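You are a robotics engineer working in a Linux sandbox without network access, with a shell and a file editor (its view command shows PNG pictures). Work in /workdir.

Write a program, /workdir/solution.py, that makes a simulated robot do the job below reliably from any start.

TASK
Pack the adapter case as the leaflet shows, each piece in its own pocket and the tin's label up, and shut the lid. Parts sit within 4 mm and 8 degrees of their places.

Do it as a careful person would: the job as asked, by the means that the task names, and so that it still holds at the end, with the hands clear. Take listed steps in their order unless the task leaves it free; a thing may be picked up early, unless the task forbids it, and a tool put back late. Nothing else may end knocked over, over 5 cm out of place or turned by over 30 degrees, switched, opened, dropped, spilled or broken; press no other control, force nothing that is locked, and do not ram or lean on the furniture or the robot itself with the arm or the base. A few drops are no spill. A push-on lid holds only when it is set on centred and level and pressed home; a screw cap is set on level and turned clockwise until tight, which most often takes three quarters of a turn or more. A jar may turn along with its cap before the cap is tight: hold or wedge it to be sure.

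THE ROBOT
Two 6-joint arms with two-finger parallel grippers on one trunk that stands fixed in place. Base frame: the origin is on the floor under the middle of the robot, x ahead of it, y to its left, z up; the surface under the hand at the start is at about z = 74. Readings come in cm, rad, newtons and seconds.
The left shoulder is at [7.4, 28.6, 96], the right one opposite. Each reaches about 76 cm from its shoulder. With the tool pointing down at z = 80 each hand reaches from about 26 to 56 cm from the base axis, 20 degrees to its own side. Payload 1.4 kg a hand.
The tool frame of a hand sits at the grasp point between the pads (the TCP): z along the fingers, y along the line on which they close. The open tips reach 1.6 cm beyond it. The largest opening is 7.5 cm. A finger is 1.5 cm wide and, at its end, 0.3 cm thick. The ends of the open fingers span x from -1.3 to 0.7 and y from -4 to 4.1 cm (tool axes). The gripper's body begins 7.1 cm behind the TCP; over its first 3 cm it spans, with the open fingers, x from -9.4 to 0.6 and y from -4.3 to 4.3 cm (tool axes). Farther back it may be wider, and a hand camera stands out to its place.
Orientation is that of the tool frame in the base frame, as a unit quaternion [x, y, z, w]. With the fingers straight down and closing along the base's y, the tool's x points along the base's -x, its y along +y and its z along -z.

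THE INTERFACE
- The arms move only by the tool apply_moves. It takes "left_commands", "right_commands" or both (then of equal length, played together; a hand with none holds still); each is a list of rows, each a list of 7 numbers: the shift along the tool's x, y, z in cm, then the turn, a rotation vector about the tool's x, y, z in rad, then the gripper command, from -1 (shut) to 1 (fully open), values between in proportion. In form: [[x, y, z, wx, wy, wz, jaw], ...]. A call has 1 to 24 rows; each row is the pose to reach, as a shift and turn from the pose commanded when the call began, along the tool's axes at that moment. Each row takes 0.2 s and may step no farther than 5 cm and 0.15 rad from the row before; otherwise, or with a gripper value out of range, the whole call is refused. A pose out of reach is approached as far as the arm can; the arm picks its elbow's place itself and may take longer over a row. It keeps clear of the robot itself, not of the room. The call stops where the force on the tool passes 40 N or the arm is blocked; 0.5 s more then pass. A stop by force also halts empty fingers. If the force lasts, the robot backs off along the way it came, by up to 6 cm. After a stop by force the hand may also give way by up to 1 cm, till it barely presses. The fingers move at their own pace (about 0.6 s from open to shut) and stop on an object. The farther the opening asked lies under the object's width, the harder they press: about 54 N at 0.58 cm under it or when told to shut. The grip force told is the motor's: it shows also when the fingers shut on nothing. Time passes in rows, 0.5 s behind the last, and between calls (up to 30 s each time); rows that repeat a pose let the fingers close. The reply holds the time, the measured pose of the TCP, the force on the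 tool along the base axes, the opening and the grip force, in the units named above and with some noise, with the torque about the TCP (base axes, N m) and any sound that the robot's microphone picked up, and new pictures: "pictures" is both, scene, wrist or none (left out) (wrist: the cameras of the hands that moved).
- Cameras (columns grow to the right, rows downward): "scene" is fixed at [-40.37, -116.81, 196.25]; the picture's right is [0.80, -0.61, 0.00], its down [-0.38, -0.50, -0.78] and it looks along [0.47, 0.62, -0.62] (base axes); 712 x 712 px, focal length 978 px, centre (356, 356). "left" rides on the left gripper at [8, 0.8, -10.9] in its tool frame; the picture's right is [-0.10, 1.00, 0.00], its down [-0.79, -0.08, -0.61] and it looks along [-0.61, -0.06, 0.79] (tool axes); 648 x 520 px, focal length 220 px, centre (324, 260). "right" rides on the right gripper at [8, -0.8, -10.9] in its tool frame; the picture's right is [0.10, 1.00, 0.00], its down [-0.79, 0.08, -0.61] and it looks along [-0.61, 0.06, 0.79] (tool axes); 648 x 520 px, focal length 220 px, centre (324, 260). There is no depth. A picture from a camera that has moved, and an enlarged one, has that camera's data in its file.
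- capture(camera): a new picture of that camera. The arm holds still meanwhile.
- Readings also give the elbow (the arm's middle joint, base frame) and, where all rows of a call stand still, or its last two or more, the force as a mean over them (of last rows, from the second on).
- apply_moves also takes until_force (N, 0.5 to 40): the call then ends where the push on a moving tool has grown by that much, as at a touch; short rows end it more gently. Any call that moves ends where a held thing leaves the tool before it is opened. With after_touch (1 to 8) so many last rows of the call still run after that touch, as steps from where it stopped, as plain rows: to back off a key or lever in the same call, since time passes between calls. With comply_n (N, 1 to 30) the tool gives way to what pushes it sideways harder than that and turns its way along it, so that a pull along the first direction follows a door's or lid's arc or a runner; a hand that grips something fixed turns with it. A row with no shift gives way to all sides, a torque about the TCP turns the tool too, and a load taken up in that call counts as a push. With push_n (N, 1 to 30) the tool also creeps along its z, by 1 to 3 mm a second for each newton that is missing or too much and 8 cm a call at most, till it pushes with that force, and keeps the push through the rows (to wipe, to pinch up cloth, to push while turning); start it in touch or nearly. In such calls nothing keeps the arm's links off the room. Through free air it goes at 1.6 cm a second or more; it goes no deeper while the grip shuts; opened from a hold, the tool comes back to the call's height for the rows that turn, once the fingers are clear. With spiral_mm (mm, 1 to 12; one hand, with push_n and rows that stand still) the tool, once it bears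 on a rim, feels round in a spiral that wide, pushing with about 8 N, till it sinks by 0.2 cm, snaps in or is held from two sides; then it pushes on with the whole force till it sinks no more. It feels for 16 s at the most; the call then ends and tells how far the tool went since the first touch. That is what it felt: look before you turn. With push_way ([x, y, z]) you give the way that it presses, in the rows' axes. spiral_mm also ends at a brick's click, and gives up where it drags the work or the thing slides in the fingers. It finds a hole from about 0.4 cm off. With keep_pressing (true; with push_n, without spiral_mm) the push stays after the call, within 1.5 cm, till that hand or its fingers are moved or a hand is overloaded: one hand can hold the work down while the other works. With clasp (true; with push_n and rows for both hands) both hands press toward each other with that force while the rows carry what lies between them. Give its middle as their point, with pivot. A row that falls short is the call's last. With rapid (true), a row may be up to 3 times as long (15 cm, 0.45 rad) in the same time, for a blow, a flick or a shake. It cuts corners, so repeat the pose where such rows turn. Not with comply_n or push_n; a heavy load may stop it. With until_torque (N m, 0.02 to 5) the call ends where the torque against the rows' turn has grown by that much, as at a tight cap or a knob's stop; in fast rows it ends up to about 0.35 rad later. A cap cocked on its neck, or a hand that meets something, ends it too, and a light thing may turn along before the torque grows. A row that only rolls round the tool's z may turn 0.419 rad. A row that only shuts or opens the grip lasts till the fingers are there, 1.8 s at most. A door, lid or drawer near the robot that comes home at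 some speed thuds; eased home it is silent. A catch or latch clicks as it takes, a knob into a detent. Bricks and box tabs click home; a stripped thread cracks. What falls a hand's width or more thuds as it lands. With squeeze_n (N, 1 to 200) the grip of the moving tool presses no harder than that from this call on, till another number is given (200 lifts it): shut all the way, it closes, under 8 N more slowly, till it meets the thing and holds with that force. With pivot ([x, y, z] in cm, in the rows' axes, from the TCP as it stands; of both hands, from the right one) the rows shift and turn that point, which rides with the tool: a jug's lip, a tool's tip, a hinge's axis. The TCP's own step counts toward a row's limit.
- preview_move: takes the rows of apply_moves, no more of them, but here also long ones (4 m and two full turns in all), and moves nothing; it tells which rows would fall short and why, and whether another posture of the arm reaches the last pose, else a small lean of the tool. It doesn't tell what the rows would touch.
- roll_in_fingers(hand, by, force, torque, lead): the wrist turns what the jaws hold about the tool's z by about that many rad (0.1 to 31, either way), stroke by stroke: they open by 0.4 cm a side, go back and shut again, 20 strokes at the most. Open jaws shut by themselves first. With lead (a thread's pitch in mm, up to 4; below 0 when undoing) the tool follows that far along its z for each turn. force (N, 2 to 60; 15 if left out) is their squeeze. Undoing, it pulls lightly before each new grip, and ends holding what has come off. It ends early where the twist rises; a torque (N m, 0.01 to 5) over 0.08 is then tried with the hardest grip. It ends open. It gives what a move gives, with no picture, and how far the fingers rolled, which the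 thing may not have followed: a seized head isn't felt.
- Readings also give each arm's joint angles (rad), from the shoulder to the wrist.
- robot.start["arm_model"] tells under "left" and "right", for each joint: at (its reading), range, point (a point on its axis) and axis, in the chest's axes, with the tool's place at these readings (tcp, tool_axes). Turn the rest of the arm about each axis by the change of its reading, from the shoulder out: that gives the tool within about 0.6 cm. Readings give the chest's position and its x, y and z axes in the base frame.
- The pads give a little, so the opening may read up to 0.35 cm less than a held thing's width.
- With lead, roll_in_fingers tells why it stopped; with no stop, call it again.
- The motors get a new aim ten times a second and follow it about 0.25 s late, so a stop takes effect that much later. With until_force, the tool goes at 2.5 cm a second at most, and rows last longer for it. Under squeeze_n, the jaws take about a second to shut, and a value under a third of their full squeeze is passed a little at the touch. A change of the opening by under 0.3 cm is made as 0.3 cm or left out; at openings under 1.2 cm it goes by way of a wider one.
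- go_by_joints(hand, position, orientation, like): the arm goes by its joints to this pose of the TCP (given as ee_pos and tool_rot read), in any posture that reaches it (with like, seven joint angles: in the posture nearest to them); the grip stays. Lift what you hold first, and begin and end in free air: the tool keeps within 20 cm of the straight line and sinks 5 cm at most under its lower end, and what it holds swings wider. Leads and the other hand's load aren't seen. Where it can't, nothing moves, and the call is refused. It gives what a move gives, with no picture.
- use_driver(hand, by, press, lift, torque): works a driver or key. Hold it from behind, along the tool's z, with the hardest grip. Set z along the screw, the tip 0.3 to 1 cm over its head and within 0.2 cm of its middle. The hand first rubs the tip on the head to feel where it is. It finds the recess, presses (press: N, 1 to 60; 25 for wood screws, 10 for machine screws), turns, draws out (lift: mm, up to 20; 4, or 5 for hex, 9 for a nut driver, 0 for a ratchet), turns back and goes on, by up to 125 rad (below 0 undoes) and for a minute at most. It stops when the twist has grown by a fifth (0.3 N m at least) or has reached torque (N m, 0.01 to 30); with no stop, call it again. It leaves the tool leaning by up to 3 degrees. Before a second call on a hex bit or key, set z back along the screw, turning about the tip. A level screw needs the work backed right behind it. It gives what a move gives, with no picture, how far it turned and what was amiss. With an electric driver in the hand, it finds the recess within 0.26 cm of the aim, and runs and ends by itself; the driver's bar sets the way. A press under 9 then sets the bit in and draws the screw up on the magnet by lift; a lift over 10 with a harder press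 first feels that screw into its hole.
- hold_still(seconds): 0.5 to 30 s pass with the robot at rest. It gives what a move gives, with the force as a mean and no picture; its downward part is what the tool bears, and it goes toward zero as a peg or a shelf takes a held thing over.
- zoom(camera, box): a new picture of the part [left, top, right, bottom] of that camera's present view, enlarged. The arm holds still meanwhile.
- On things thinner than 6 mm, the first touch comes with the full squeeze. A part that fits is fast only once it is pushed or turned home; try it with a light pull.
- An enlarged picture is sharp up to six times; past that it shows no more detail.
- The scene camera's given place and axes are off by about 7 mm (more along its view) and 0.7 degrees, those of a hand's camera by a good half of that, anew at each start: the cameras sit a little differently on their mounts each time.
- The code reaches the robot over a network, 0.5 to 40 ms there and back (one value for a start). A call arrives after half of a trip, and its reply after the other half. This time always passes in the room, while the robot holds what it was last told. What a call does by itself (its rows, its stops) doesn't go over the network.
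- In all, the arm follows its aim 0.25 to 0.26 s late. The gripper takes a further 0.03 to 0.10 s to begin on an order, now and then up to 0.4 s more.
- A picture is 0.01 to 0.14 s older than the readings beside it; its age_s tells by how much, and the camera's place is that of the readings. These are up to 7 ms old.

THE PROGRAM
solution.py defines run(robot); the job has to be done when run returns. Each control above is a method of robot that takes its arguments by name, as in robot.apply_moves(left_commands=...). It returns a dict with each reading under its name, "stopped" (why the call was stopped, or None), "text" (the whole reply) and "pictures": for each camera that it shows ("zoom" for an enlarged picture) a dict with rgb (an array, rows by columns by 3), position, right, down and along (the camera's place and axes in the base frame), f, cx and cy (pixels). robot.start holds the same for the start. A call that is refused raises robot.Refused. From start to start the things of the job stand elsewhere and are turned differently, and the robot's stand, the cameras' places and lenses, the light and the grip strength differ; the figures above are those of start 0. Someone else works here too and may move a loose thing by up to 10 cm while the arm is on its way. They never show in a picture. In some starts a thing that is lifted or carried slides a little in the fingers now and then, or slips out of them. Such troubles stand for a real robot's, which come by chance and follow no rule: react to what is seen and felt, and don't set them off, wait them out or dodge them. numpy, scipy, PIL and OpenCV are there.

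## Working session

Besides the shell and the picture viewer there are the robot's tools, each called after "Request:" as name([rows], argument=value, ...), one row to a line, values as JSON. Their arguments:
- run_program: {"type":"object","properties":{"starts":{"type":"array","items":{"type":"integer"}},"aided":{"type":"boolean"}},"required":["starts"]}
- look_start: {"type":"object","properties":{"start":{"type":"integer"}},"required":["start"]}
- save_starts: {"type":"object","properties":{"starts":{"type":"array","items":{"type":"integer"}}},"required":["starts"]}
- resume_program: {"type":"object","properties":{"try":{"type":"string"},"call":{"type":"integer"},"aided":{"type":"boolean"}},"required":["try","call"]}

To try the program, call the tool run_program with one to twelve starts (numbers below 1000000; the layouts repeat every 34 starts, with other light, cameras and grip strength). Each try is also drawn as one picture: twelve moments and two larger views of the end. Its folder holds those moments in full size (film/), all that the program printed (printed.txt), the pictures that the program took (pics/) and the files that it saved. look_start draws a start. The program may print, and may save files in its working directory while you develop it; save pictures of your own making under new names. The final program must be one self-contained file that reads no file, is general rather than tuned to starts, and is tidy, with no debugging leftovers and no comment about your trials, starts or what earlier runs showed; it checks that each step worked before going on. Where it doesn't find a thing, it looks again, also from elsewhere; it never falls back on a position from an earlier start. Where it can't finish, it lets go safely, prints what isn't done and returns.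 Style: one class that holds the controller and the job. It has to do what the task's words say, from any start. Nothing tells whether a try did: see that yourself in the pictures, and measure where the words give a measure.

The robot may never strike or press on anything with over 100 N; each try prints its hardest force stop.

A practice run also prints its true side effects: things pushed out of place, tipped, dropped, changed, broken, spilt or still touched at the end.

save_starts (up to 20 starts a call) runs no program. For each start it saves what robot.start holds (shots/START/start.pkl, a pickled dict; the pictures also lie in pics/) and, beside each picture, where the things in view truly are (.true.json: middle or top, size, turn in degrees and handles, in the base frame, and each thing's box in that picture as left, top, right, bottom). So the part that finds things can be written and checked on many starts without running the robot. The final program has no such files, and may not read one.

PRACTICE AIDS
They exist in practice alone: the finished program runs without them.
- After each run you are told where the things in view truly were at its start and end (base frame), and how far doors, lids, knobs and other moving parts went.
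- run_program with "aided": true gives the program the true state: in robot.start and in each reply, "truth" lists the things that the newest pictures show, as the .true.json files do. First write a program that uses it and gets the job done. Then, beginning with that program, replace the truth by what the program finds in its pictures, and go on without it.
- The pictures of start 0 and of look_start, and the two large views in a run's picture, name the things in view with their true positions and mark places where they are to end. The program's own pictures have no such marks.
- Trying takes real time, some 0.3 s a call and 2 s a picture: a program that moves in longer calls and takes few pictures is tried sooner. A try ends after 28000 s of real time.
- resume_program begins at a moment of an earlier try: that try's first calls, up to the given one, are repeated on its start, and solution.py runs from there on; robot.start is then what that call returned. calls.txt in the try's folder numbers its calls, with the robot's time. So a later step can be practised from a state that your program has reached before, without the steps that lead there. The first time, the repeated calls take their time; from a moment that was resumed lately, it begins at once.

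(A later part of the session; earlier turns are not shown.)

```bash
cd /workdir/dev; cat src/f_pieces.py src/g_survey.py
```

```text
    # ---- Finding the leaflet and the pieces ----

    def find_leaflet(self, scene, views):
        """The leaflet's board, known by the line where its white foot meets the green mat.

        The scene camera's picture fills in what the hands' views don't show.
        """
        def pattern(local):
            along, behind = abs(local[..., 0]), local[..., 1]
            weights = np.where((along < 21) & (behind > 0), 1.0, -1.0) * (abs(behind) < 2) * (along < 24)
            return np.dstack([weights, -weights])

        overview = self.develop(Record(q=None, opening=None, gain=1.0), [scene['rgb']], scene['f'], (scene['cx'], scene['cy']))
        pixels = self.project(overview, inv(self.read_camera(scene)), BENCH)
        plans = np.dstack([sample(overview.maps[name], pixels) for name in ('white', 'green')]) * np.float32(0.6)
        plans += sum(self.flatten(view, ('white', 'green'), 0, True) for view in views)
        plans[BENCH[..., 0] < 42] = 0
        spot = slide(plans / (plans.sum(-1, keepdims=True) + 0.3), pattern, 24, np.radians(np.arange(-135, -44, 1.5)))
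        if spot.score > 0.25:
            self.leaflet = spot.pose @ turn(0, -LEAFLET_LEAN)

    @staticmethod
    def probes(piece):
        """Points that show a piece's colour and points just beyond it, seen from +x +z."""
        top, ring = np.array([0, 0, piece.half]), circle(12)
        if piece.colour == 'white':
            return ring * (piece.radius - 0.35) + top, np.vstack([ring * (piece.radius + 0.45), ring * (piece.radius - 1.15)]) + top
        if piece.colour == 'orange':
            return ring * (piece.radius - 0.7) + top, ring * (piece.radius + 0.3) + top
        front, around = ring[[-2, -1, 0, 1, 2]] * (piece.radius - 0.15), ring * (piece.radius + 0.5)
        inside = [front + level * top for level in (-0.8, 0, 0.8)] + [ring[3:10] * (piece.radius - 0.2) + top]
        return np.vstack(inside), np.vstack([around[np.r_[-3:4]] - top, around[3:10] + top])

    def likeness(self, view, sight, piece, middles, axis):
        """How well the view shows the piece at each of these middles, and how much it could tell there."""
        camera = self.camera(view)
        from_base, colour = inv(camera), view.maps[piece.colour]
        inside, outside = self.probes(piece)
        toward = camera[:3, 3] - middles
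        pixels = self.project(view, from_base, middles + [0, 0, axis[2] * piece.half])
        weight = sample(sight, pixels) * (view.f / 14 / norm(toward, axis=1)).clip(0, 1.5) ** 2
        size = max(int(2.2 * piece.radius * view.f / norm(toward, axis=1).min()), 3)
        near = (weight > 0) & (sample(cv2.blur(colour, (size, size)), pixels) > 0.03)
        ends = np.where((toward[near] @ axis)[:, None] < 0, -axis, axis)
        turned = np.swapaxes(frame_along(ends, toward[near]), 1, 2)

        def share(image, points):
            where = self.project(view, from_base, middles[near, None] + points @ turned)
            shown = sample(sight, where)
            return (sample(image, where) * shown).sum(1) / (shown.sum(1) + 0.5), shown.mean(1)

        score = np.zeros(len(middles))
        own, shown = share(colour, inside)
        score[near] = own * (0.75 + 0.25 * share(view.maps['green'], outside)[0]) - share(colour, outside)[0]
        weight[near] *= shown**2
        return score, weight

    @staticmethod
    def postures(piece):
        """The ways a piece can rest on a level surface, standing first. A lying one has its y axis level."""
        lying = shift(0, 0, min(piece.girth, piece.radius + 0.25)) @ turn(2, np.radians(np.arange(0, 180, 22.5))) @ turn(1, np.pi / 2)
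        return [shift(0, 0, piece.half)] + list(lying) * int(piece.half > 0.7 * piece.radius)

    def spot_piece(self, views, piece, posture, around=None, reach=0.0, on_foam=False):
        """The place that looks most like the piece resting there in this posture, with a score."""
        cell = 0.3 if around is None else min(0.3, reach / 15)
        low, high = ((15, -51), (80, 60)) if around is None else (around[:2] - reach, around[:2] + reach)
        axes = *map(np.arange, low, high, (cell, cell)), [TABLE + on_foam * FOAM + posture[2, 3]]
        grid = np.stack(np.meshgrid(*axes, indexing='ij'), -1)[:, :, 0]
        middles = grid.reshape(-1, 3)
        beside = box_gap(middles, self.case(), *CASE_ROOM)
        free = beside < 0 if on_foam else beside > piece.radius - 0.7
        for other in self.pieces:
            if other is not piece and self.place_of(other) is not None:
                apart = norm(middles[:, :2] - self.place_of(other)[:2, 3], axis=1)
                free &= apart > other.radius + max(piece.radius - 0.7, 0.6)
        sharp, wide, total = np.zeros((3,) + grid.shape[:2])
        for view in views:
            score, weight = (part.reshape(total.shape) for part in
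                             self.likeness(view, self.open_sight(view), piece, middles, posture[:3, 2]))
            sharp += weight * score
            wide += weight * cv2.dilate(score, np.ones((3, 3)))
            total += weight
        scores = np.where(free.reshape(total.shape), (wide + 0.2 * sharp) / (1.2 * total + 0.15), -1)
        at = np.unravel_index(scores.argmax(), scores.shape)
        return Record(score=scores[at], pose=shift(grid[at] - posture[:3, 3]) @ posture)

    @staticmethod
    def piece_outline(piece, eye, sunk=0.0):
        """The rims and flanks of a piece that show from eye, but for its sunk foot and an adapter's hexagon."""
        parts, out = [], circle(40)
        for (radius, z), (next_radius, next_z) in zip(piece.section, np.roll(piece.section, -1, 0)):
            if 0 < radius < piece.radius + 0.25:
                every = 1 if radius > 0.5 else 3
                parts.append(edge(None, out[::every] * radius + [0, 0, z], out[::every]))
                if radius == next_radius and abs(next_z - z) > 0.7 and norm(eye[:2]) > radius:
                    for side in (-1, 1):
                        angle = np.arctan2(eye[1], eye[0]) + side * np.arccos(radius / norm(eye[:2]))
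                        normal = turn(2, angle)[:3, 0]
                        heights = np.arange(min(z, next_z) + 0.1, max(z, next_z), 0.2)
                        parts.append(edge(None, normal * (radius + 0.002) + np.outer(heights, [0, 0, 1]), normal, [0, 0, 1]))
        points, outward, tangent = joined(parts)
        rays = points[:, None] + unit(eye - points)[:, None] * np.r_[0.03, 0.08, 0.15:6:0.2][:, None]
        shown = ~within_section(rays, piece.section).any(1) & (points[:, 2] + piece.half > sunk - 0.2)
        return [edge(None, points[shown], outward[shown], tangent[shown])]

    def fit_piece(self, view, piece, guess, spread, sunk=0.0):
        """A piece's exact pose in the camera's frame, within about spread of guess, with a score."""
        def outline(eye):
            return self.piece_outline(piece, eye, sunk)

        sight = self.open_sight(view, lid=False, leaflet=False)
        found = self.hunt(view, guess, outline, np.array(spread), sight)
        found.pose = self.fit_outline(view, found.pose, outline, (0.05, 0.035), np.array(spread), sight).pose
        return found

    def sight_piece(self, arm, piece, pose):
        """Look closely for a loose piece at or near pose, also in other postures: its pose, with a score."""
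        view, on_foam = self.look_at(arm, pose[:3, 3], piece.radius + 3), self.in_case(pose)
        camera = self.camera(view)

        def fit(guess):
            lean = 0.1 if on_foam else 0.008 if guess[2, 2] > 0.999 else 0.05
            leeway = (lean, lean) if guess[2, 2] > 0.5 else (0.15, max(lean, 0.03))
            return self.fit_piece(view, piece, inv(camera) @ guess, (0.35, 0.35, 0.3 + 0.3 * on_foam, *leeway, 1e-4))

        fits, postures = [fit(pose)], self.postures(piece)
        for group in (postures[:1], postures[1:]):
            spots = [self.spot_piece([view], piece, posture, pose[:3, 3], 2.5, on_foam) for posture in group]
            fits += [fit(spot.pose) for spot in spots if spot.score > 0.15]
            best = max(fits, key=by_score)
            if best.score > SURE:
                break
        return Record(score=best.score, pose=camera @ best.pose)

    def sight_held(self, view, sunk=0.0):
        """Note how the piece sits in the hand; it may have slid or swung between the fingers."""
        held, mount = view.arm.held, self.mount(view.arm)
        best = Record(score=0, pose=None)
        for slid, swung, least in ((0.15, 0.02, 0.27), (0.45, 0.12, 0.36), (0.8, 0.4, 0.38))[:2 if sunk > 0 else 3]:
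            fit = self.fit_piece(view, held.piece, inv(mount) @ held.pose, (slid, 0.05, slid, 0.004, swung, 1e-4), sunk)
            if fit.score > max(best.score + 0.1, least):
                best = fit
            if best.score > SURE:
                break
        if best.pose is not None:
            held.pose = mount @ best.pose
        return best.pose is not None
    # ---- Looking round ----

    @staticmethod
    def bench_points(around=(0, 0), reach=np.inf):
        """Points over the part of the bench where a piece might be, within reach of a point."""
        points = BENCH[::5, ::5].reshape(-1, 3) + [0, 0, 2]
        return points[(abs(points[:, :2] - [47, 3]) < [30, 54]).all(1) & (norm(points[:, :2] - around[:2], axis=1) < reach)]

    def in_sight(self, cameras, points):
        """How well each camera pose shows each point: 0 outside a wide view or behind the lid."""
        x, y, z = np.moveaxis(apply(inv(cameras), points), -1, 0)
        shown = (abs(x) < 1.3 * z) & (y > -1.08 * z) & (y < -0.12 * z)
        lid, (low, high) = inv(self.lid()), np.array(LID_BOX) + [[-1], [1]]
        start, end = apply(lid, cameras[..., None, :3, 3]), apply(lid, points)
        bounds = np.sort([(bound - start) / (end - start + 1e-9) for bound in (low, high)], 0)
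        behind = np.maximum(bounds[0].max(-1), 0) < np.minimum(bounds[1].min(-1), 0.95)
        return (shown & ~behind) * ramp(np.sqrt(x * x + y * y + z * z), 70, 30)

    def look_toward(self, arms, points, earlier=()):
        """Take a wide view from the high pose that shows the points best, unlike the earlier views."""
        grid = np.meshgrid(np.arange(24, 72, 5), np.arange(-48, 54, 6), np.radians(np.arange(-150, 151, 30)),
                           np.radians([-15, 0, 15, 30]))
        x, y, yaw, tilt = (axis.ravel() for axis in grid)
        poses = shift(np.c_[x, y, 0 * x + 96]) @ pointing_down(yaw, tilt)
        points = points[::len(points) // 150 + 1]
        options = []
        for arm in arms:
            q = self.solve(arm, poses)
            ok = within_limits(q) & ((x < 52) | (self.leaflet is not None))
            merit = self.in_sight(poses[ok] @ self.mount(arm), points).mean(-1)
            for view in earlier:
                if view.arm is arm:
                    merit *= 0.3 + 0.7 * ramp(norm(q[ok] - view.q, axis=1), 0, 1.3)
            options += [(merit[i], arm, q[ok][i]) for i in np.argsort(-merit)[:40] if merit[i] > 0.01]
        for _, arm, q in sorted(options, key=lambda option: -option[0]):
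            if self.clearance(arm, q, arm.opening, alone=True) > 2 and self.engage(arm, self.frames(arm, q)[-1]):
                return self.look_wide(arm)
        return None

    def look_over_case(self, arms, earlier=()):
        return self.look_toward(arms, apply(self.case(), np.c_[POCKETS[:, :2], [FOAM] * len(POCKETS)]), earlier)

    def find_case_again(self, arm):
        """Look at the case from above, and if need be from elsewhere, in case it was moved."""
        views = []
        for arms in ([arm], [arm], self.arms, self.arms):
            view = self.look_over_case(arms, views)
            if view:
                if self.sight_case(view) is not None:
                    return True
                views.append(view)
        return False

    def survey(self):
        """Look over the bench with both hands, calibrate them on the case and find everything."""
        views = []
        for arm in self.arms:
            self.park(arm)
        scene = self.robot.capture(camera='scene')['pictures']['scene']
        for arm in self.arms:
            for x, y, yaw, tilt in ((34, 36, 10, 0), (46, 26, -10, 30), (47, 7, -30, 22), (33, 6, -10, 0)):
                pose = shift(x, -y * arm.side, 99) @ pointing_down(np.radians(-yaw * arm.side), np.radians(tilt))
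                if self.engage(arm, pose):
                    views.append(self.look_wide(arm))
            self.sight_fingertips([view for view in views if view.arm is arm])
        useful = [view for view in sorted(views, key=lambda view: -self.spot_case(view).score)
                  if self.sight_case(view) is not None]
        if not self.case_known:
            return False
        self.find_leaflet(scene, views)
        for arm in self.arms[::-1]:
            for _ in range(4):
                view = arm.case_views < 3 and self.look_over_case([arm], useful)
                if view:
                    self.sight_case(view)
                    useful.append(view)
                    views.append(view)
        self.find_leaflet(scene, views)

        def spot(piece):
            return self.spot_piece(views, piece, self.postures(piece)[0])

        for piece in sorted(self.pieces, key=lambda piece: -spot(piece).score):
            found = spot(piece)
            if found.score > 0.45:
                piece.pose = found.pose
            elif found.score > 0.3:
                piece.last_seen = found.pose[:3, 3]
        hidden = self.bench_points(self.lid()[:3, 3], 20)
        for view in views:
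            hidden = hidden[self.in_sight(self.camera(view), hidden) < 0.5]
        for piece in self.pieces:
            if piece.pose is None:
                self.search(piece, hidden)
        return True

    def search(self, piece, likely=np.empty((0, 3))):
        """Look for a piece at the likely points and where it was last seen, then all over the bench.

        Short of a sure sighting, the best one counts.
        """
        if piece.last_seen is not None:
            likely = np.vstack([likely, self.bench_points(piece.last_seen, 13)])
        views, best = [], Record(score=(LIKELY + SURE) / 2, pose=None)
        for hidden, tries in ((likely, 4), (self.bench_points(), 9)):
            for _ in range(tries):
                view = best.score < SURE and len(hidden) and self.look_toward(self.arms, hidden, views)
                if not view:
                    break
                self.sight_case(view)
                best = max(best, self.pick_out(view, piece), key=by_score)
                views.append(view)
                hidden = hidden[self.in_sight(self.camera(view), hidden) < 0.5]
        piece.pose = best.pose
        return best.pose is not None

    def pick_out(self, view, piece):
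        """Take a closer look at the places of a wide view that are most like the piece: the best sighting."""
        by_case = piece.last_seen is not None and box_gap(piece.last_seen[None], self.case(), *CASE_ROOM)[0] < 7
        spots = [self.spot_piece([view], piece, posture, on_foam=on_foam)
                 for posture in self.postures(piece) for on_foam in {False, by_case}]
        best = Record(score=0, pose=None)
        for _ in range(3):
            spot = max(spots, key=by_score)
            if spot.score < 0.2 or best.score > SURE:
                break
            best = max(best, self.sight_piece(view.arm, piece, spot.pose), key=by_score)
            for other in spots:
                other.score *= norm((other.pose - spot.pose)[:3, 3]) > 2
        return best
```

```bash
cd /workdir/dev; cat src/h_plan.py src/j_job.py src/z_tail.py
```

```text
    # ---- Planning ----

    def pocket_pose(self, piece, foot=None):
        """The pose, in the case's frame, of a piece in its pocket or with its foot at some height over it."""
        x, y, _, floor = POCKETS[piece.pocket]
        return shift(x, y, (floor if foot is None else foot) + piece.half)

    def ring_round(self, piece):
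        """The ring that a hub goes into; None for the other pieces."""
        return next((other for other in self.pieces if other.pocket == piece.pocket and other.radius > piece.radius), None)

    def mouth(self, piece):
        """The height of the rim that a piece has to pass: the foam's, or for a hub its ring's."""
        ring = self.ring_round(piece)
        return POCKETS[piece.pocket, 3] + 2 * ring.half if ring else FOAM

    def release_height(self, piece, grips):
        """For each grip, how low the foot of a piece can be held in its pocket with the fingertips still clear."""
        tips = apply(grips, [(-0.7, 0, FINGERTIP), (0.7, 0, FINGERTIP)])[..., 2].min(-1) + piece.half
        return np.clip(max(self.mouth(piece), RIM - 0.15) + 0.35 - tips, POCKETS[piece.pocket, 3] + 0.15, self.mouth(piece) - 0.2)

    @staticmethod
    def grips(piece, lying=False):
        """Poses of the tool in a piece's frame, one for each tilt. A lying piece is taken with the very tips."""
        tilts = LYING_TILTS if lying else TILTS
        overlap = 0.5 + 0 * tilts if lying else np.minimum((0.95 - 0.7 * abs(np.sin(tilts))) / np.cos(tilts), 0.8)
        return shift(0, 0, piece.waist) @ pointing_down(0 * tilts, tilts) @ shift(np.outer(overlap - FINGERTIP, [0, 0, 1]))

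    def span(self, piece, pose):
        """How far the fingers are opened to go round a piece at pose; in the case there is less room."""
        return min(2 * piece.radius + 0.7 if self.in_case(pose) else 2 * piece.girth + 1.5, MAX_OPENING)

    def stances(self, arm, piece, pose, grips, opening, lifts, grace=False):
        """For each grip the best tool pose round the axis of the piece at pose, and its merit (-inf: none).

        The hand has to be clear and within reach there and when raised by each of the lifts. With grace,
        for a grip that is already taken, a little less room will do. Postures count for less
        if they were already tried for this piece, or if another one hides it from the camera.
        """
        tools = pose @ turn(2, SPINS) @ grips[:, None]
        room, spare = np.where(abs(tools[..., 2, 1]) < 0.05 + abs(pose[2, 2]), 1.0, 0), np.full(tools.shape[:2], 0.25)
        for lift in lifts:
            q = self.solve(arm, shift(0, 0, lift) @ tools)
            spare = np.minimum(spare, np.minimum(q - JOINT_LOW, JOINT_HIGH - q).min(-1) + 0.04 * grace)
        for lift in lifts:
            ok = (spare > 0) & (room > 0)
            q = self.solve(arm, shift(0, 0, lift) @ tools[ok])
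            free = self.clearance(arm, q, opening, skip=piece, alone=True, surfaces=False)
            room[ok] = np.minimum(room[ok], free + 0.15 * grace)
        eyes = (tools @ self.mount(arm))[..., None, :3, 3]
        rays = eyes + (pose[:3, 3] - eyes) * np.linspace(0, 0.8, 8)[:, None]
        sight = self.lid_gap(rays, self.lid()).min(-1)
        q = self.solve(arm, tools)
        cost = 0.2 * abs(q[..., 4:] - [np.pi / 2, 0]).sum(-1)
        for other in self.pieces:
            if other is not piece and other.pose is not None and norm((other.pose - pose)[:3, 3]) < 18:
                cost += 2 * ramp(piece_gap(rays, other.pose, other).min(-1), 0.8, -0.2)
        for posture in arm.tried:
            cost += 0.5 * ramp(norm(q - posture, axis=-1), 0.7, 0.1)
        merit = np.where((spare > 0) & (room > 0) & (sight > 0.5),
                         2 * np.sqrt(abs(room)) + 4 * spare + 0.2 * sight.clip(0, 3) - cost, -np.inf)
        return merit.max(1), tools[np.arange(len(grips)), merit.argmax(1)]

    def at_bench(self, arm, piece, pose, grips, grace=False):
        return self.stances(arm, piece, pose, grips, self.span(piece, pose), (0, STAND_OFF / 2, STAND_OFF), grace)

    def at_pocket(self, arm, piece, grips, grace=False):
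        """Stances at a piece's pocket. Grips so flat that the camera couldn't see the foam don't count."""
        lowered = shift(np.outer(self.release_height(piece, grips) - self.mouth(piece), [0, 0, 1])) @ grips
        pose = self.case() @ self.pocket_pose(piece, self.mouth(piece))
        merit, tools = self.stances(arm, piece, pose, lowered, 2 * piece.radius + 0.5, (0, STAND_OFF / 2, STAND_OFF), grace)
        return np.where(-grips[:, 2, 2] > np.cos(TILTS.max() + 0.035), merit, -np.inf), tools

    def free_spots(self, piece, near):
        """Poses of a piece standing on free parts of the bench, the nearest first."""
        points = np.array([(x, y, TABLE + piece.half) for x in range(26, 56, 4) for y in range(-36, 37, 4)], float)
        room = box_gap(points, self.case(), CASE_ROOM[0], (11.5, 17, 12))
        for other in self.pieces:
            if other is not piece and other.pose is not None:
                room = np.minimum(room, piece_gap(points, other.pose, other))
        points = points[room > piece.radius + 2.5]
        return shift(points[np.argsort(norm(points - near, axis=1))])

    def resting_places(self, piece, near):
        """The free spots from which a piece can be taken to its pocket; near and easy ones first."""
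        grips, awkward = self.grips(piece), []
        fitting = [np.isfinite(self.supposing(lid_angle=LID_OPEN).at_pocket(arm, piece, grips)[0]) for arm in self.arms]
        for spot in self.free_spots(piece, near):
            merits = [self.at_bench(arm, piece, spot, grips[fits])[0].max() for arm, fits in zip(self.arms, fitting) if fits.any()]
            if not merits or max(merits) > 2.6:
                yield spot
            elif np.isfinite(max(merits)):
                awkward.append(spot)
        yield from awkward

    def plan_pick(self, piece, direct=True):
        """The arm and tool pose to take a piece with, bound for its pocket or else for a better place."""
        if piece.pose[2, 2] < 0.5:
            return self.plan_righting(piece, piece.pose)
        grips = self.grips(piece)
        merit, tools = map(np.array, zip(*(self.at_bench(arm, piece, piece.pose, grips) for arm in self.arms)))
        merit -= 1.2 * abs(TILTS)
        if np.isinf(merit).all():
            return None
        total = merit + [self.at_pocket(arm, piece, grips)[0] if direct else [-np.inf] for arm in self.arms]
        if total.max() < merit.max():
            for spot in islice(self.resting_places(piece, piece.pose[:3, 3]), 20):
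                detour = merit + [self.at_bench(arm, piece, spot, grips)[0] - 3 for arm in self.arms]
                if np.isfinite(detour).any():
                    total = max(total, detour, key=np.max)
                    break
        index, grip = np.unravel_index((merit if np.isinf(total).all() else total).argmax(), total.shape)
        return Record(arm=self.arms[index], pose=piece.pose, tool=tools[index, grip], merit=merit[index, grip])

    def plan_righting(self, piece, lying):
        """The best grip on a lying piece. Its merit is above 0 only if the piece can be stood up with it."""
        lean = abs(LYING_TILTS - LYING_TILTS.clip(*STANDING_TILTS))
        cost = np.where(lean > piece.safe_lean, 5, lean / piece.safe_lean - 1)
        best = None
        for arm, pose in product(self.arms, [lying] + [lying @ turn(1, np.pi)] * (piece.colour != 'dark')):
            merit, tools = self.at_bench(arm, piece, pose, self.grips(piece, lying=True))
            grip = (merit - cost).argmax()
            if merit[grip] - cost[grip] > (best.merit if best else -np.inf):
                best = Record(arm=arm, pose=pose, tool=tools[grip], merit=merit[grip] - cost[grip])
        return best

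    def plan_rest(self, arm):
        """The tool pose at which to put down the piece in the hand, and the pose that the piece then takes.

        It is stood up, if need be with a lean that it rocks back from; else laid where it can be stood up next.
        """
        piece, grip, near = arm.held.piece, inv(arm.held.pose), self.tool(arm)[:3, 3]
        leans = np.r_[piece.safe_lean * np.array([0, -0.5, 0.5, -1, 1]), -np.pi / 2, np.pi / 2]
        heights = piece.half * (np.cos(leans) - 1) + abs(np.sin(leans)) * min(piece.girth, piece.radius + 0.25)
        grips = shift(np.outer(heights, [0, 0, 1])) @ turn(1, leans) @ grip
        hand = hand_balls(arm.side, arm.opening)
        if (apply(grips[:5], hand[:, :3])[..., 2] + piece.half > hand[:, 3] + 0.3).all(1).any():
            for spot in chain(self.resting_places(piece, near), self.free_spots(piece, near)):
                merit, tools = self.at_bench(arm, piece, spot, grips[:5], grace=True)
                if np.isfinite(merit).any():
                    return Record(tool=tools[(merit - abs(leans[:5]) / piece.safe_lean).argmax()], pose=spot)
        best = Record(merit=-np.inf, tool=None)
        for spot in self.free_spots(piece, near):
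            merit, tools = self.at_bench(arm, piece, spot, grips[5:], grace=True)
            pose = tools[merit.argmax()] @ arm.held.pose
            onward = np.isfinite(merit).any() and self.plan_righting(piece, pose)
            if onward and onward.merit > best.merit:
                best = Record(merit=onward.merit, tool=tools[merit.argmax()], pose=pose)
            if best.merit > 2.3:
                break
        return best

    # ---- The job ----

    def pack(self, piece):
        """Get one piece into its pocket, from whatever state the last step left it in."""
        for arm in self.arms:
            arm.tried.clear()
        dead_ends = 0
        for _ in range(20):
            holder = next((arm for arm in self.arms if arm.held), None)
            if piece.seat is not None or dead_ends == 3:
                break
            if holder:
                if not self.place(holder) and holder.held:
                    self.find_case_again(holder)
            elif piece.pose is None:
                if not self.search(piece):
                    break
            elif plan := self.plan_pick(piece):
                self.pick(piece, plan)
            elif self.in_case(piece.pose) or not (self.fetch_from_behind_lid(piece) or self.drag_case(piece)):
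                dead_ends += 1
                if dead_ends < 3 and piece.pose is not None:
                    piece.pose, piece.last_seen = None, piece.pose[:3, 3]
        return piece.seat is not None

    def shut_lid(self):
        """Shut the lid. It counts as shut once it is seen to be down and its catch was heard or pressed home."""
        for _ in range(5):
            if self.lid_angle > np.radians(14) and not self.swing_lid(0):
                self.find_case_again(self.arms[0])
                continue
            caught = self.clicked and self.lid_angle <= np.radians(3) or self.press_lid()
            if caught and self.lid_angle <= np.radians(3):
                return True
        return False

    def let_go(self):
        """Stand down whatever is still in a hand."""
        for arm in self.arms:
            for _ in range(3):
                if arm.held:
                    self.set_down(arm)

    def unpacked(self):
        return [piece for piece in self.pieces if piece.seat is None]

    def do_job(self):
        """Pack the pieces in the leaflet's order, check them all and shut the lid."""
        if not self.survey():
            return False
        for _ in range(3):
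            for piece in self.unpacked():
                ring = self.ring_round(piece)
                if (ring is None or ring.seat is not None) and not self.pack(piece):
                    self.let_go()
            if not self.unpacked() and self.inspect([piece for piece in self.pieces if piece.colour != 'white']):
                return self.shut_lid()
        return False

    def run(self):
        try:
            done = self.do_job()
        except (self.robot.Refused, np.linalg.LinAlgError) as error:
            print('Stopped by an error:', error)
            done = False
        self.let_go()
        for arm in self.arms:
            self.park(arm)
        if not done:
            print('Not done:', ', '.join([f'{piece.name} not packed' for piece in self.unpacked()] + ['lid not shut']))


def run(robot):
    Packer(robot).run()
```

```bash
cd /workdir/dev; cat src/i_act.py
```

```text
    # ---- Picking and placing ----

    def pick(self, piece, plan):
        """Take a piece up. False if it is not in the hand afterwards."""
        arm, piece.pose = plan.arm, plan.pose
        arm.tried.append(self.solve(arm, plan.tool))
        self.set_opening(arm, self.span(piece, piece.pose))
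        if not self.engage(arm, shift(0, 0, STAND_OFF) @ plan.tool):
            return False
        raised = STAND_OFF
        for _ in range(5):
            seen = self.sight_piece(arm, piece, piece.pose)
            if seen.score < LIKELY:
                break
            piece.pose = seen.pose
            moved, lean = (piece.pose - plan.pose)[:3, 3], np.cross(plan.pose[:3, 2], piece.pose[:3, 2])
            if norm(moved) > 1.3 or norm(lean) > 0.12:
                break
            goal = shift(moved) @ plan.tool
            off = (goal - self.tool(arm))[:3, 3]
            if raised == 0 and norm(off) < 0.2:
                if self.grasp(arm, piece):
                    return self.rise(arm) and self.check_hold(arm)
                break
            if raised and norm(off[:2]) > 0.3 and not self.glide(arm, shift(0, 0, raised) @ goal):
                break
            raised = 0
            if not self.steer(arm, goal, 0.08):
                break
        self.rise(arm, STAND_OFF - raised + 1)
        if seen.score < SURE:
            piece.pose, piece.last_seen = None, piece.pose[:3, 3]
        return False

    def grasp(self, arm, piece):
        """Shut the fingers on the piece between them. If the width is wrong, they open again."""
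        self.set_opening(arm, 0, squeeze_n=SQUEEZE)
        if abs(arm.opening - 2 * piece.radius + 0.1) > 0.45:
            self.set_opening(arm, self.span(piece, piece.pose))
            return False
        pose = inv(self.tool(arm)) @ piece.pose
        pose[:3, :3] = frame_along(unit(pose[:3, 2] * [1, 0, 1]), [0, 1, 0]) @ turn(2, np.pi / 2)[:3, :3]
        pose[1, 3] = 0
        arm.held, piece.pose = Record(piece=piece, pose=pose), None
        return True

    def check_hold(self, arm):
        """Look closely at the piece in the hand. False if it doesn't show there."""
        if arm.held and not self.sight_held(self.look_at(arm, (self.tool(arm) @ arm.held.pose)[:3, 3], arm.held.piece.girth + 1.5)):
            self.set_opening(arm, 0)
            return False
        return arm.held is not None

    def place(self, arm):
        """Put the piece in the hand into its pocket. False if it is not seated afterwards."""
        piece = arm.held.piece
        merit, tools = self.at_pocket(arm, piece, inv(arm.held.pose)[None], grace=True)
        if np.isinf(merit[0]):
            return self.set_down(arm)
        above = shift(0, 0, STAND_OFF) @ tools[0]
        arm.tried.append(self.solve(arm, tools[0]))
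        if not self.engage(arm, above):
            return False
        drift = np.zeros(3)
        for _ in range(4):
            seen = self.hover(arm, drift)
            if not seen:
                break
            hovering, mouth, low = arm.aim, self.mouth(piece), self.release_height(piece, inv(arm.held.pose))
            self.wiggle(arm, NARROW_CIRCLES, seen.off + drift, seen.foot - low + 0.4)
            seen = self.sight_over_pocket(arm, blind=True)
            if seen and low + 0.2 < seen.foot < mouth - 0.08 and norm(seen.off) < 0.25:
                self.wiggle(arm, NARROW_CIRCLES, seen.off * (seen.foot > mouth - 0.35), 0.4)
                seen = self.sight_over_pocket(arm, blind=True)
            if not seen:
                break
            if seen.foot < max(mouth - 0.35, low - 0.05) and norm(seen.off) < 0.2 + 0.6 * (mouth - seen.foot):
                return self.release(arm)
            drift = np.clip(drift + 0.5 * seen.off, -0.15, 0.15)
            self.wiggle(arm, WIDE_CIRCLES, (hovering - arm.aim)[:3, 3] + 0.5 * seen.off)
        self.rise(arm, above[2, 3] - self.tool(arm)[2, 3])
        return False

    def hover(self, arm, drift):
        """Centre the piece in the hand just above its pocket, allowing for a drift on the way down.

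        Gives the last sighting, or None if the piece or the case turns out to be far from where it was.
        """
        if not arm.held:
            return None
        grip, height = arm.held.pose, self.mouth(arm.held.piece) + HOVER
        for tolerance in (0.12, 0.12, 0.12, 0.16, 0.2, 0.25, 0.3):
            seen = self.sight_over_pocket(arm)
            if not seen or norm(seen.off) > 1.5 or norm(to_vector(inv(grip) @ arm.held.pose) * [1, 1, 1, 8, 8, 0]) > 0.7:
                break
            move = seen.off + drift + [0, 0, height - seen.foot]
            if norm(move) > 0.9 or norm(seen.lean) > 0.035:
                middle = (self.tool(arm) @ arm.held.pose)[:3, 3]
                self.glide(arm, to_pose(np.r_[middle + move + [0, 0, 0.35], seen.lean]) @ shift(-middle) @ self.tool(arm))
                self.wiggle(arm, WIDE_CIRCLES)
            elif norm(move[:2]) > tolerance or move[2] > HOVER - 0.1:
                self.wiggle(arm, WIDE_CIRCLES, move)
            else:
                return seen
        return None

    def sight_over_pocket(self, arm, blind=False):
        """The height of the held piece's foot, and the shift (off) and turn (lean) that line it up with its pocket.

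        None if the piece doesn't show, or the case; but blind makes do with where the case was seen before.
        """
        if not arm.held:
            return None
        piece = arm.held.piece
        view = self.look_at(arm, (self.case() @ self.pocket_pose(piece))[:3, 3], 7.5)
        case = self.sight_case(view)
        if case is None and not blind:
            return None
        case = self.case() if case is None else self.camera(view) @ case
        mouth = case @ self.pocket_pose(piece, self.mouth(piece))
        if not (self.sight_held(view, -(inv(mouth) @ self.tool(arm) @ arm.held.pose)[2, 3]) or self.check_hold(arm)):
            return None
        pose = self.tool(arm) @ arm.held.pose
        x, y, z = (inv(mouth) @ pose @ shift(0, 0, -piece.half))[:3, 3]
        return Record(foot=self.mouth(piece) + piece.half + z, off=-case[:3, :2] @ [x, y], lean=np.cross(pose[:3, 2], case[:3, 2]))

    def release(self, arm):
        """Let the piece go in its pocket, rise and see whether it sits there."""
        piece, arm.held = arm.held.piece, None
        piece.seat = self.pocket_pose(piece)
        widths = np.minimum(2 * piece.radius + np.array([1.2, 0.8, 0.5]), MAX_OPENING)
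        fitting = (width for width in widths if self.clearance(arm, arm.q, width, skip=piece, surfaces=False) > 0.1)
        self.set_opening(arm, next(fitting, widths[-1]))
        self.rise(arm)
        if self.sits_home(self.look_at(arm, self.place_of(piece)[:3, 3], 7.5), piece, 0.3):
            return True
        return self.inspect([piece])

    def sits_home(self, view, piece, tolerance):
        """Whether the view shows the piece upright in its pocket, within tolerance of its place."""
        case = self.sight_case(view)
        seat = (inv(self.camera(view)) @ self.case() if case is None else case) @ piece.seat
        depth = self.mouth(piece) - POCKETS[piece.pocket, 3]
        fit = max((self.fit_piece(view, piece, seat @ shift(0, 0, up), (0.1, 0.1, 0.3, lean, lean, 1e-4), depth - up)
                   for up, lean in ((0, 0.02), (0.7, 0.1))), key=by_score)
        off = inv(seat) @ fit.pose
        return (fit.score > LIKELY and norm(off[:2, 3]) < tolerance and -2 * tolerance < off[2, 3] < tolerance
                and off[2, 2] > np.cos(np.radians(6)))

    def inspect(self, pieces):
        """Look at packed pieces from above, and from elsewhere if in doubt. What is not home counts as loose again."""
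        views = []
        for _ in range(3):
            view = pieces and self.look_toward(self.arms, np.array([self.place_of(piece)[:3, 3] for piece in pieces]), views)
            if view:
                views.append(view)
                self.sight_case(view)
                pieces = [piece for piece in pieces
                          if not self.sits_home(self.look_at(view.arm, self.place_of(piece)[:3, 3], 5.0), piece, 0.38)]
        for piece in pieces:
            piece.last_seen, piece.seat = self.place_of(piece)[:3, 3], None
        return not pieces

    def set_down(self, arm):
        """Put the piece in the hand down on a free spot, to be gripped anew."""
        piece, grip, plan = arm.held.piece, arm.held.pose, self.plan_rest(arm)
        if plan.tool is None or not (self.engage(arm, shift(0, 0, STAND_OFF) @ plan.tool) and self.check_hold(arm)):
            return False
        if norm(to_vector(inv(grip) @ arm.held.pose) * [1, 1, 1, 8, 8, 0]) > 0.7:
            return False
        self.glide(arm, shift(0, 0, -0.3) @ plan.tool @ grip @ inv(arm.held.pose), 0.5)
        piece.pose, arm.held = plan.pose, None
        self.set_opening(arm, self.span(piece, plan.pose))
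        return self.rise(arm)

    # ---- The lid ----

    def lid_path(self, angles, along, leans, tilt, flip):
        """Tool poses that lead the lid through these angles, with the open fingers astride its free edge.

        The tool leans toward the hinge as the lid does, within the bounds leans, and sideways by tilt.
        It begins with the edge midway between the fingers. Then the outer finger pushes the lid
        as long as that is needed to shut it; otherwise the inner one bears it.
        """
        length, thickness = -LID_BOX[0][1], LID_BOX[1][2]
        lean = np.clip(np.pi / 2 - angles, *leans)
        askew = lean + angles - np.pi / 2
        depth = 1.5 / np.cos(askew.clip(0, 1)) + thickness * np.sin(askew).clip(0)
        play = MAX_OPENING - thickness * np.cos(askew) - (1.5 - thickness * np.sin(askew)) * np.tan(-askew).clip(0)
        pushing = (angles[-1] < angles[0]) * ramp(angles, *np.radians([45, 70]))
        slack = play.clip(0) * (0.5 + (pushing - 0.5) * ramp(abs(angles - angles[0]), 0, 0.3))
        rim = (shift(HINGE) @ turn(0, -angles) @ [along, -length, 0, 1])[:, :3]
        return (self.case() @ shift(rim) @ turn(0, lean) @ turn(1, np.pi) @ shift(np.c_[0 * slack, MAX_OPENING / 2 - slack, depth])
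                @ turn(1, tilt) @ turn(2, flip) @ shift(0, 0, -FINGERTIP))

    def plan_lid(self, angles):
        """The hold on the lid's edge that can follow it farthest through these angles."""
        bounds = [np.radians([low, high]) for low in (-15, 5, 20, 35, 45) for high in (-15, -5, 5, 20, 35, 50) if low <= high]
        best = Record(merit=0, tools=[])
        for arm, along, leans, tilt, flip in product(self.arms, (-9.3, -3.9, 3.9, 9.3), bounds, (0, -0.4, 0.4, -0.7, 0.7), (0, np.pi)):
            tools = self.lid_path(angles, along, leans, tilt, flip)
            q = self.solve(arm, tools @ shift(np.outer([0, -4], [0, 0, 1]))[:, None])
            spare = np.minimum(q - JOINT_LOW, JOINT_HIGH - q).min((0, 2))
            count = np.argmin(np.r_[spare > 0, False])
            bonus = 5 * spare[:count].min(initial=0.3) - 0.05 * abs(along) - abs(tilt) - leans[0]
            if count and count + bonus > best.merit:
                points, radii = self.balls(arm, q[0, :count], MAX_OPENING)
                lids = self.lid(angles[:count])
                ok = (np.maximum(box_gap(points, lids, *LID_BOX), -box_gap(points, lids, *LID_HOLLOW)) - radii).min(-1) > -0.3
                ok &= self.clearance(arm, q[0, :count], MAX_OPENING, lid=False, alone=True) > 0
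                count = np.argmin(np.r_[ok, False])
                if count and count + bonus > best.merit:
                    best = Record(arm=arm, tools=tools[:count], merit=count + bonus)
        return best

    def swing_lid(self, goal):
        """Guide the lid toward an angle. Shutting, it rests on one finger, which is drawn out at the end."""
        angles = np.linspace(self.lid_angle, goal, int(abs(goal - self.lid_angle) / 0.06) + 2)
        plan = self.plan_lid(angles)
        if len(plan.tools) < np.sum(abs(angles - goal) > np.radians(11 if goal else 50)):
            return False
        arm = plan.arm
        self.set_opening(arm, MAX_OPENING)
        case = self.case()
        if not self.engage(arm, plan.tools[0] @ shift(0, 0, -4)):
            return False
        self.sight_case(self.look_wide(arm))
        if norm(self.case() - case) > 1 or not self.glide(arm, plan.tools[0]):
            return False
        self.clicked = False
        self.follow(arm, [arm.q, *self.solve(arm, plan.tools)], 1.2)
        self.glide(arm, self.tool(arm) @ shift(0, 0, -4), 0.4)
        self.lid_angle = goal
        self.look_at_lid(arm)
        return abs(self.lid_angle - goal) < np.radians(14)

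    def look_at_lid(self, arm):
        view = self.look_toward([arm], apply(self.lid(), corners(*LID_BOX)))
        if view:
            self.sight_lid(view)

    def reach_over(self, point):
        """Bring shut fingers above a point. Gives the arm and the tool pose with the tips at the point, or None."""
        tips = pointing_down(0 * TILTS, TILTS) @ shift(0, 0, -FINGERTIP)
        options = [Record(score=merit - 3 * abs(tilt), arm=arm, tool=tool) for arm in self.arms
                   for tilt, merit, tool in zip(TILTS, *self.stances(arm, None, shift(point), tips, 0, (0, STAND_OFF)))]
        best = max(options, key=by_score)
        if np.isinf(best.score):
            return None
        self.set_opening(best.arm, 0)
        return best if self.engage(best.arm, shift(0, 0, STAND_OFF) @ best.tool) else None

    def press_lid(self):
        """Press on the lid, near its free edge, so that the catch takes. False if that couldn't be done."""
        plan = self.reach_over(apply(self.lid(), [(0, LID_BOX[0][1] + 2.5, LID_BOX[1][2] + 1)])[0])
        if not plan:
            return False
        arm = plan.arm
        pressed = self.glide(arm, plan.tool) and self.send(arm, [arm.aim] * 16, push_n=12)
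        arm.aim = arm_frames(arm.side, arm.q)[-1]
        self.glide(arm, shift(0, 0, STAND_OFF) @ plan.tool)
        self.look_at_lid(arm)
        return pressed

    # ---- Making room round a piece ----

    def fetch_from_behind_lid(self, piece):
        """Raise the lid off a piece that it overhangs, move the piece away and open the lid again.

        False if that gave no way to the piece and the case is still where it was.
        """
        if not self.supposing(lid_angle=LID_UPRIGHT).plan_pick(piece, direct=False):
            return False
        case = self.case()
        plan = self.swing_lid(LID_UPRIGHT) and self.plan_pick(piece, direct=False)
        if plan:
            self.pick(piece, plan)
            self.let_go()
        self.open_lid()
        return bool(plan) or norm(self.case() - case) > 1

    def open_lid(self):
        for _ in range(3):
            if self.lid_angle < LID_OPEN - np.radians(12):
                self.swing_lid(LID_OPEN)

    def case_room(self):
        """The room between the case, with its lid, and what else is on the bench."""
        points = np.vstack([apply(frame, np.linspace(corners(*box), corners(*box)[:, None], 12).reshape(-1, 3))
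                            for frame, box in ((self.case(), CASE_BOX), (self.lid(), LID_BOX))])
        gaps = [piece_gap(points, piece.pose, piece) for piece in self.pieces if piece.pose is not None and not self.in_case(piece.pose)]
        gaps += [box_gap(points, self.leaflet, *LEAFLET_BOX) - 1] if self.leaflet is not None else []
        return np.min(gaps + [points[:, 0] - SHELF_BOX[1][0] - 6])

    def plan_drag(self, piece):
        """The shift of the tin's pocket, and the way of the pull, that frees a piece best; the case turns as it slides."""
        lever, best = self.case()[:3, :2] @ POCKETS[-1, :2], Record(merit=-np.inf, move=None)
        for way in circle(16):
            spin = np.cross(lever, way)[2] / GYRATION**2
            length = min(4.0, 0.3 / (abs(spin) + 1e-6))
            twin = self.supposing(estimate=self.estimate + length * np.r_[way, spin, np.zeros(30)])
            plan = twin.case_room() > min(self.case_room(), 1.5) - 0.1 and twin.plan_pick(piece)
            if plan and plan.merit > best.merit:
                move = (twin.case() - self.case())[:3] @ np.r_[POCKETS[-1, :2], 0, 1]
                best = Record(merit=plan.merit, move=move, way=way, estimate=twin.estimate)
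        return best

    def drag_case(self, piece):
        """Draw the case a little aside, with the shut fingers in the tin's pocket, where that frees a piece."""
        def pocket():
            return (self.case() @ [*POCKETS[-1, :2], FOAM + 0.7, 1])[:3]

        plan, aimed_at = self.plan_drag(piece), pocket()
        stance = plan.move is not None and self.pieces[-1].seat is None and self.reach_over(aimed_at)
        if not stance:
            return False
        arm, inside = stance.arm, shift(0, 0, -1.5) @ stance.tool
        self.sight_case(self.look_wide(arm))
        if norm(pocket() - aimed_at) < 1:
            if self.steer(arm, inside, 0.2):
                self.steer(arm, shift(plan.move + plan.way * (POCKETS[-1, 2] - 0.6)) @ inside, 0.4)
                self.glide(arm, shift(plan.move) @ inside)
                self.estimate[:4] = plan.estimate[:4]
            self.rise(arm, STAND_OFF + 1.5)
        return self.find_case_again(arm)
```

```bash
cd /workdir/dev; ls; cat lg.py; cat sum.sh; cat hook_log.py; ls ../runs/028_start46 | head; wc -l ../runs/028_start46/trace.txt
```

```text
G.pkl
a.txt
b.txt
b1.py
build.sh
cal.pkl
e1.py
e2.py
ed.py
err.pkl
f1.py
f2.py
fit0.pkl
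g1.py
hook_c2.py
hook_collect.py
hook_drop.py
hook_j.py
hook_log.py
hook_press.py
hook_pv.py
hook_w.py
j1.py
j2.py
k1.py
kin.py
lay.py
lay2.py
leaf.pkl
lg.py
m0.png
m1.png
mont.py
o1.py
off.py
p1.py
p2.py
p3.py
q1.py
q2.py
q3.py
q4.py
r1.py
r2.py
r3.py
r4.py
r5.py
r6.py
r7.py
s1.py
s10.py
s11.py
s12.py
s2.py
s3.py
s4.py
s5.py
s6.py
s7.py
s8.py
s9.py
sol.py
sol_v1.py
src
src_v1
src_v2
src_v3
src_v4
sum.sh
t1.py
t2.py
t3.py
t4.py
t5.py
t6.py
t7.py
t8.py
tr.sh
u1.py
v0.py
from off import *
import sys,copy
def openrun(run):
    run=glob.glob(f'../runs/{run}*')[0] if '/' not in run else run
    s=int(run.split('start')[1]);L=pickle.load(open(run+'/log.pkl','rb'));return s,L
def restore(s,d):
    P=Packer(R(start=pickle.load(open(f'../shots/{s%34}/start.pkl','rb'))));P.log=lambda *a:None
    arm=P.arms[d['arm']=='right'];arm.mount=d['mount'];arm.home,arm.home_point=d['home'];arm.q=d['q'];arm.opening=d['opening'];arm.gain=d['gain']
    P.estimate=d['est'].copy();P.covariance=d['cov'].copy();P.leaflet=d['leaflet'];P.lid_angle=d['lid'];P.case_known=d['known'];arm.case_views=3*d['known']
    old=hasattr(d['pieces'][0],'bore')
    for p,o in zip(P.pieces,d['pieces']): p.pose,p.seat=[None if x is None else x@shift(0,0,p.half*old) for x in (o.pose,o.seat)]
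    by={p.name:p for p in P.pieces}
    if d['held']: arm.held=R(piece=by[d['held'][0]],pose=d['held'][1]@shift(0,0,by[d['held'][0]].half*old))
    raw=cv2.imdecode(d['png'],1);v=P.develop(arm,np.split(raw,raw.shape[1]//648,1),d['f'],d['centre']);v.raw=raw
    return P,v,by.get(d['piece'])
def draw(P,v,im,pose,outline,col=(0,0,255)):
    for e in outline(inv(pose)[:3,3]):
        for u in P.project(v,pose,e.points):
            if abs(u).max()<5000: cv2.circle(im,tuple(np.round(u).astype(int)),2,col,-1)
def show(items,cols=4,size=(432,347),out='m0.png',over=True):
    ims=[];lab=[]
    for run,ks in items:
        s,L=openrun(run)
        for k in ks:
            d=L[k];P,v,p=restore(s,d);im=v.raw[...,::-1].copy();fb=inv(P.camera(v))
            if over:
                if P.case_known: draw(P,v,im,fb@P.case(),P.case_outline,(255,0,255))
                for q in P.pieces:
                    pose=inv(P.mount(v.arm))@v.arm.held.pose if v.arm.held and v.arm.held.piece is q else None if P.place_of(q) is None else fb@P.place_of(q)
                    if pose is not None and (q is p or p is None): draw(P,v,im,pose,lambda e:P.piece_outline(q,e))
            ims.append(im);lab.append(f"{s}:{k} {d['tag']} {d['piece']}")
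    mont(ims,cols,out,size,lab)
if __name__=='__main__':
    a=sys.argv[1:];kw={}
    if a[0]=='-n': kw['over']=False;a=a[1:]
    if a[0]=='-w': kw.update(cols=2,size=(864,347));a=a[1:]
    if a[0]=='-b': kw.update(cols=3,size=(600,481));a=a[1:]
    show([(r,eval('np.r_['+k+']')) for r,k in zip(a[::2],a[1::2])],**kw)
#!/bin/bash
for d in /workdir/runs/$1*; do r=$(basename $d); echo "== $r"; grep -v "fit_piece\|  view\|held \[\|servo\|sight_case\|   seat\|grasp .* True\|release .* True\|pick .* True\|place .* True\|plan_pick .*tilt\|let_go\|slow route\|sight_piece\|stops so far[^']*'\]$" $d/trace.txt | awk '!/TRUTH moved/ {print; next} {n=split($0,a,/[][]/); split(a[2],p," "); split(a[4],q," "); if (((p[1]-q[1])^2+(p[2]-q[2])^2>1.5 || $NF>5 && $NF!="None") && $0 !~ /lid/) print}' | sed 's/^ *//; s/array//g; s/np.float64//g; s/  */ /g' | cut -c1-105 | uniq | head -${2:-30}; done

    # dev logging
    tag=('wide',None)
    def log(self,*a):
        with open('trace.txt','a') as f: print(*a,file=f)
    def dev_wrap(self):
        import pickle,copy,time,sys
        self.devlog=[];rb=self.robot;me=self;self.stack=[];self.tp={}
        def truth(r):
            me.truth=r['truth']
            for t in r['truth']:
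                c=np.array(t.get('centre',[0,0,0]));k=t['name']
                if k=='brass adapter' or any(w in k for w in('plug','carton','leaflet')): continue
                if k in me.tp and norm(me.tp[k]-c)>0.6 and not any(a.held and a.held.piece.name.split()[0] in k and a.held.piece.name.split()[-1] in k for a in me.arms): me.log('   TRUTH moved',k,me.tp[k],c,t.get('tilt'))
                me.tp[k]=c
        class Spy:
            start=rb.start;Refused=rb.Refused
            def __getattr__(s,n):
                def call(**k):
                    r=getattr(rb,n)(**k)
                    if 'truth' in r: truth(r)
                    if n=='zoom': me.raws.append(r['pictures']['zoom']['rgb'])
                    if n!='zoom' and 'time_s' in r:
                        me.now=r['time_s']
                        x=[l for l in r['text'].split('\n') if l and not l.startswith(('left_','right_','chest','time','truth','left joints allow','right joints allow'))]
                        if x or r['stopped'] or 'push_n' in k: me.log('   !!',r['time_s'],n,r['stopped'],x)
                    return r
                return call
        self.robot=Spy();self.truth=None;self.now=0
        shoot=self.shoot
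        def sh(arm,boxes):
            self.raws=[];v=shoot(arm,boxes)
            n,pc=self.stack[-1] if self.stack else ('',None)
            self.tag=('wide' if len(boxes)==2 else n.replace('sight_over_pocket','place').replace('sight_piece','pick'),pc or (arm.held and arm.held.piece.name) or None)
            self.devlog.append(dict(tag=self.tag[0],piece=self.tag[1],arm=arm.name,mount=arm.mount,home=(arm.home,arm.home_point),q=v.q,opening=v.opening,png=cv2.imencode('.jpg',np.hstack(self.raws),[1,97,cv2.IMWRITE_JPEG_SAMPLING_FACTOR,cv2.IMWRITE_JPEG_SAMPLING_FACTOR_444])[1],f=v.f,centre=v.centre,gain=arm.gain,
               est=self.estimate.copy(),cov=self.covariance.copy(),pieces=copy.deepcopy(self.pieces),held=arm.held and (arm.held.piece.name,arm.held.pose.copy()),truth=self.truth,leaflet=self.leaflet,lid=self.lid_angle,time=self.now,known=self.case_known))
            self.log('  view',len(self.devlog)-1,*self.tag,arm.name,self.now);return v
        self.shoot=sh
        for n in ('pick','place','set_down','plan_pick','grasp','release','engage','sight_piece','sight_held','sight_case','route','swing_lid','plan_lid','fetch_from_behind_lid','search','pick_out','sight_lid','sits_home','shut_lid','check_hold','fit_piece','find_case_again','press_lid','survey','inspect','let_go','sight_over_pocket','drag_case','plan_drag','plan_rest'):
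            if hasattr(self,n):
                def w(n=n,f=getattr(self,n),raw=getattr(type(self),n)):
                    def g(who,*a,**k):
                        if who is not self: return raw(who,*a,**k)
                        nm=[x.name for x in a if hasattr(x,'name')]
                        pc=[x.name for x in a if hasattr(x,'section')]+[x.held.piece.name for x in a if getattr(x,'held',None)]
                        self.stack.append((n,pc[0] if pc else None))
                        t=time.time();r=f(*a,**k);self.stack.pop()
                        if n=='plan_pick' and r: s=(r.arm.name,'tilt %.0f'%np.degrees(np.arccos(-r.tool[2,2])),r.tool[:3,3].round(1))
                        elif n=='plan_lid' and len(r.tools): s=(r.arm.name,len(r.tools),len(a[0]),round(r.merit,2))
                        elif n=='fit_piece': s='%.2f'%r.score;self.lastfit=r
                        elif n=='sight_lid': s=(r,np.degrees(self.lid_angle).round())
                        elif n=='sight_held' and r:
                            s=r;h=a[0].arm.held
                            self.log('     held',h.pose[:3,3].round(2),'%.1f'%np.degrees(np.arctan2(h.pose[0,2],-h.pose[2,2])),'op',a[0].opening)
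                        elif n=='sight_over_pocket' and r:
                            s=True;self.log('     servo',(-r.off[:2]).round(2),'foot %.2f'%r.foot,'lean %.1f'%np.degrees(norm(r.lean)),'sc %.2f'%self.lastfit.score)
                        elif n in('sight_piece','pick_out'): s='%.2f'%r.score,r.pose is not None and r.pose[:3,3].round(1),r.pose is not None and '%.2f'%r.pose[2,2]
                        elif n=='plan_rest': s=r.tool is not None and ('tilt %.0f'%np.degrees(np.arccos(-r.tool[2,2])),r.pose[:3,3].round(1),'up %.2f'%(r.tool@a[0].held.pose)[2,2])
                        elif n=='plan_drag': s=r.merit,r.move
                        elif n=='grasp': s=(r,a[0].opening) if not r else r
                        elif n=='sight_case': s=r is not None;self.lastcase=r
                        elif n=='route': s=r is not None
                        else: s=r
                        if n=='sits_home':
                            cs=self.lastcase if self.lastcase is not None else inv(self.camera(a[0]))@self.case()
                            ff=self.fit_piece(a[0],a[1],cs@self.pocket_pose(a[1]),(0.1,0.1,0.3,0.02,0.02,1e-4),self.mouth(a[1])-POCKETS[a[1].pocket,3]);o=inv(cs@self.pocket_pose(a[1]))@ff.pose
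                            self.log('     seat',a[1].name,o[:3,3].round(2),'case' if self.lastcase is not None else 'est','lean %.1f'%np.degrees(np.arccos(o[2,2])),'sc %.2f'%ff.score)
                        if n=='route' and time.time()-t>2: self.log('   slow route %.1f'%(time.time()-t))
                        if not(n in('engage','route','sight_case','sight_held','sight_piece','check_hold','sight_over_pocket','sits_home') and (s is True or s is np.True_ or n=='sight_piece' and r.score>SURE)): self.log('  ',n,nm,s,'%.1fs'%(time.time()-t))
                        return r
                    return g
                setattr(type(self),n,w())
    def dev_run(self):
        import pickle,traceback
        self.dev_wrap()
        try: self.run()
        except Exception: print(traceback.format_exc())
        pickle.dump(self.devlog,open('log.pkl','wb'))
calls.txt
film
film.png
log.pkl
pics
printed.txt
solution.py
trace.txt
5575 ../runs/028_start46/trace.txt
```

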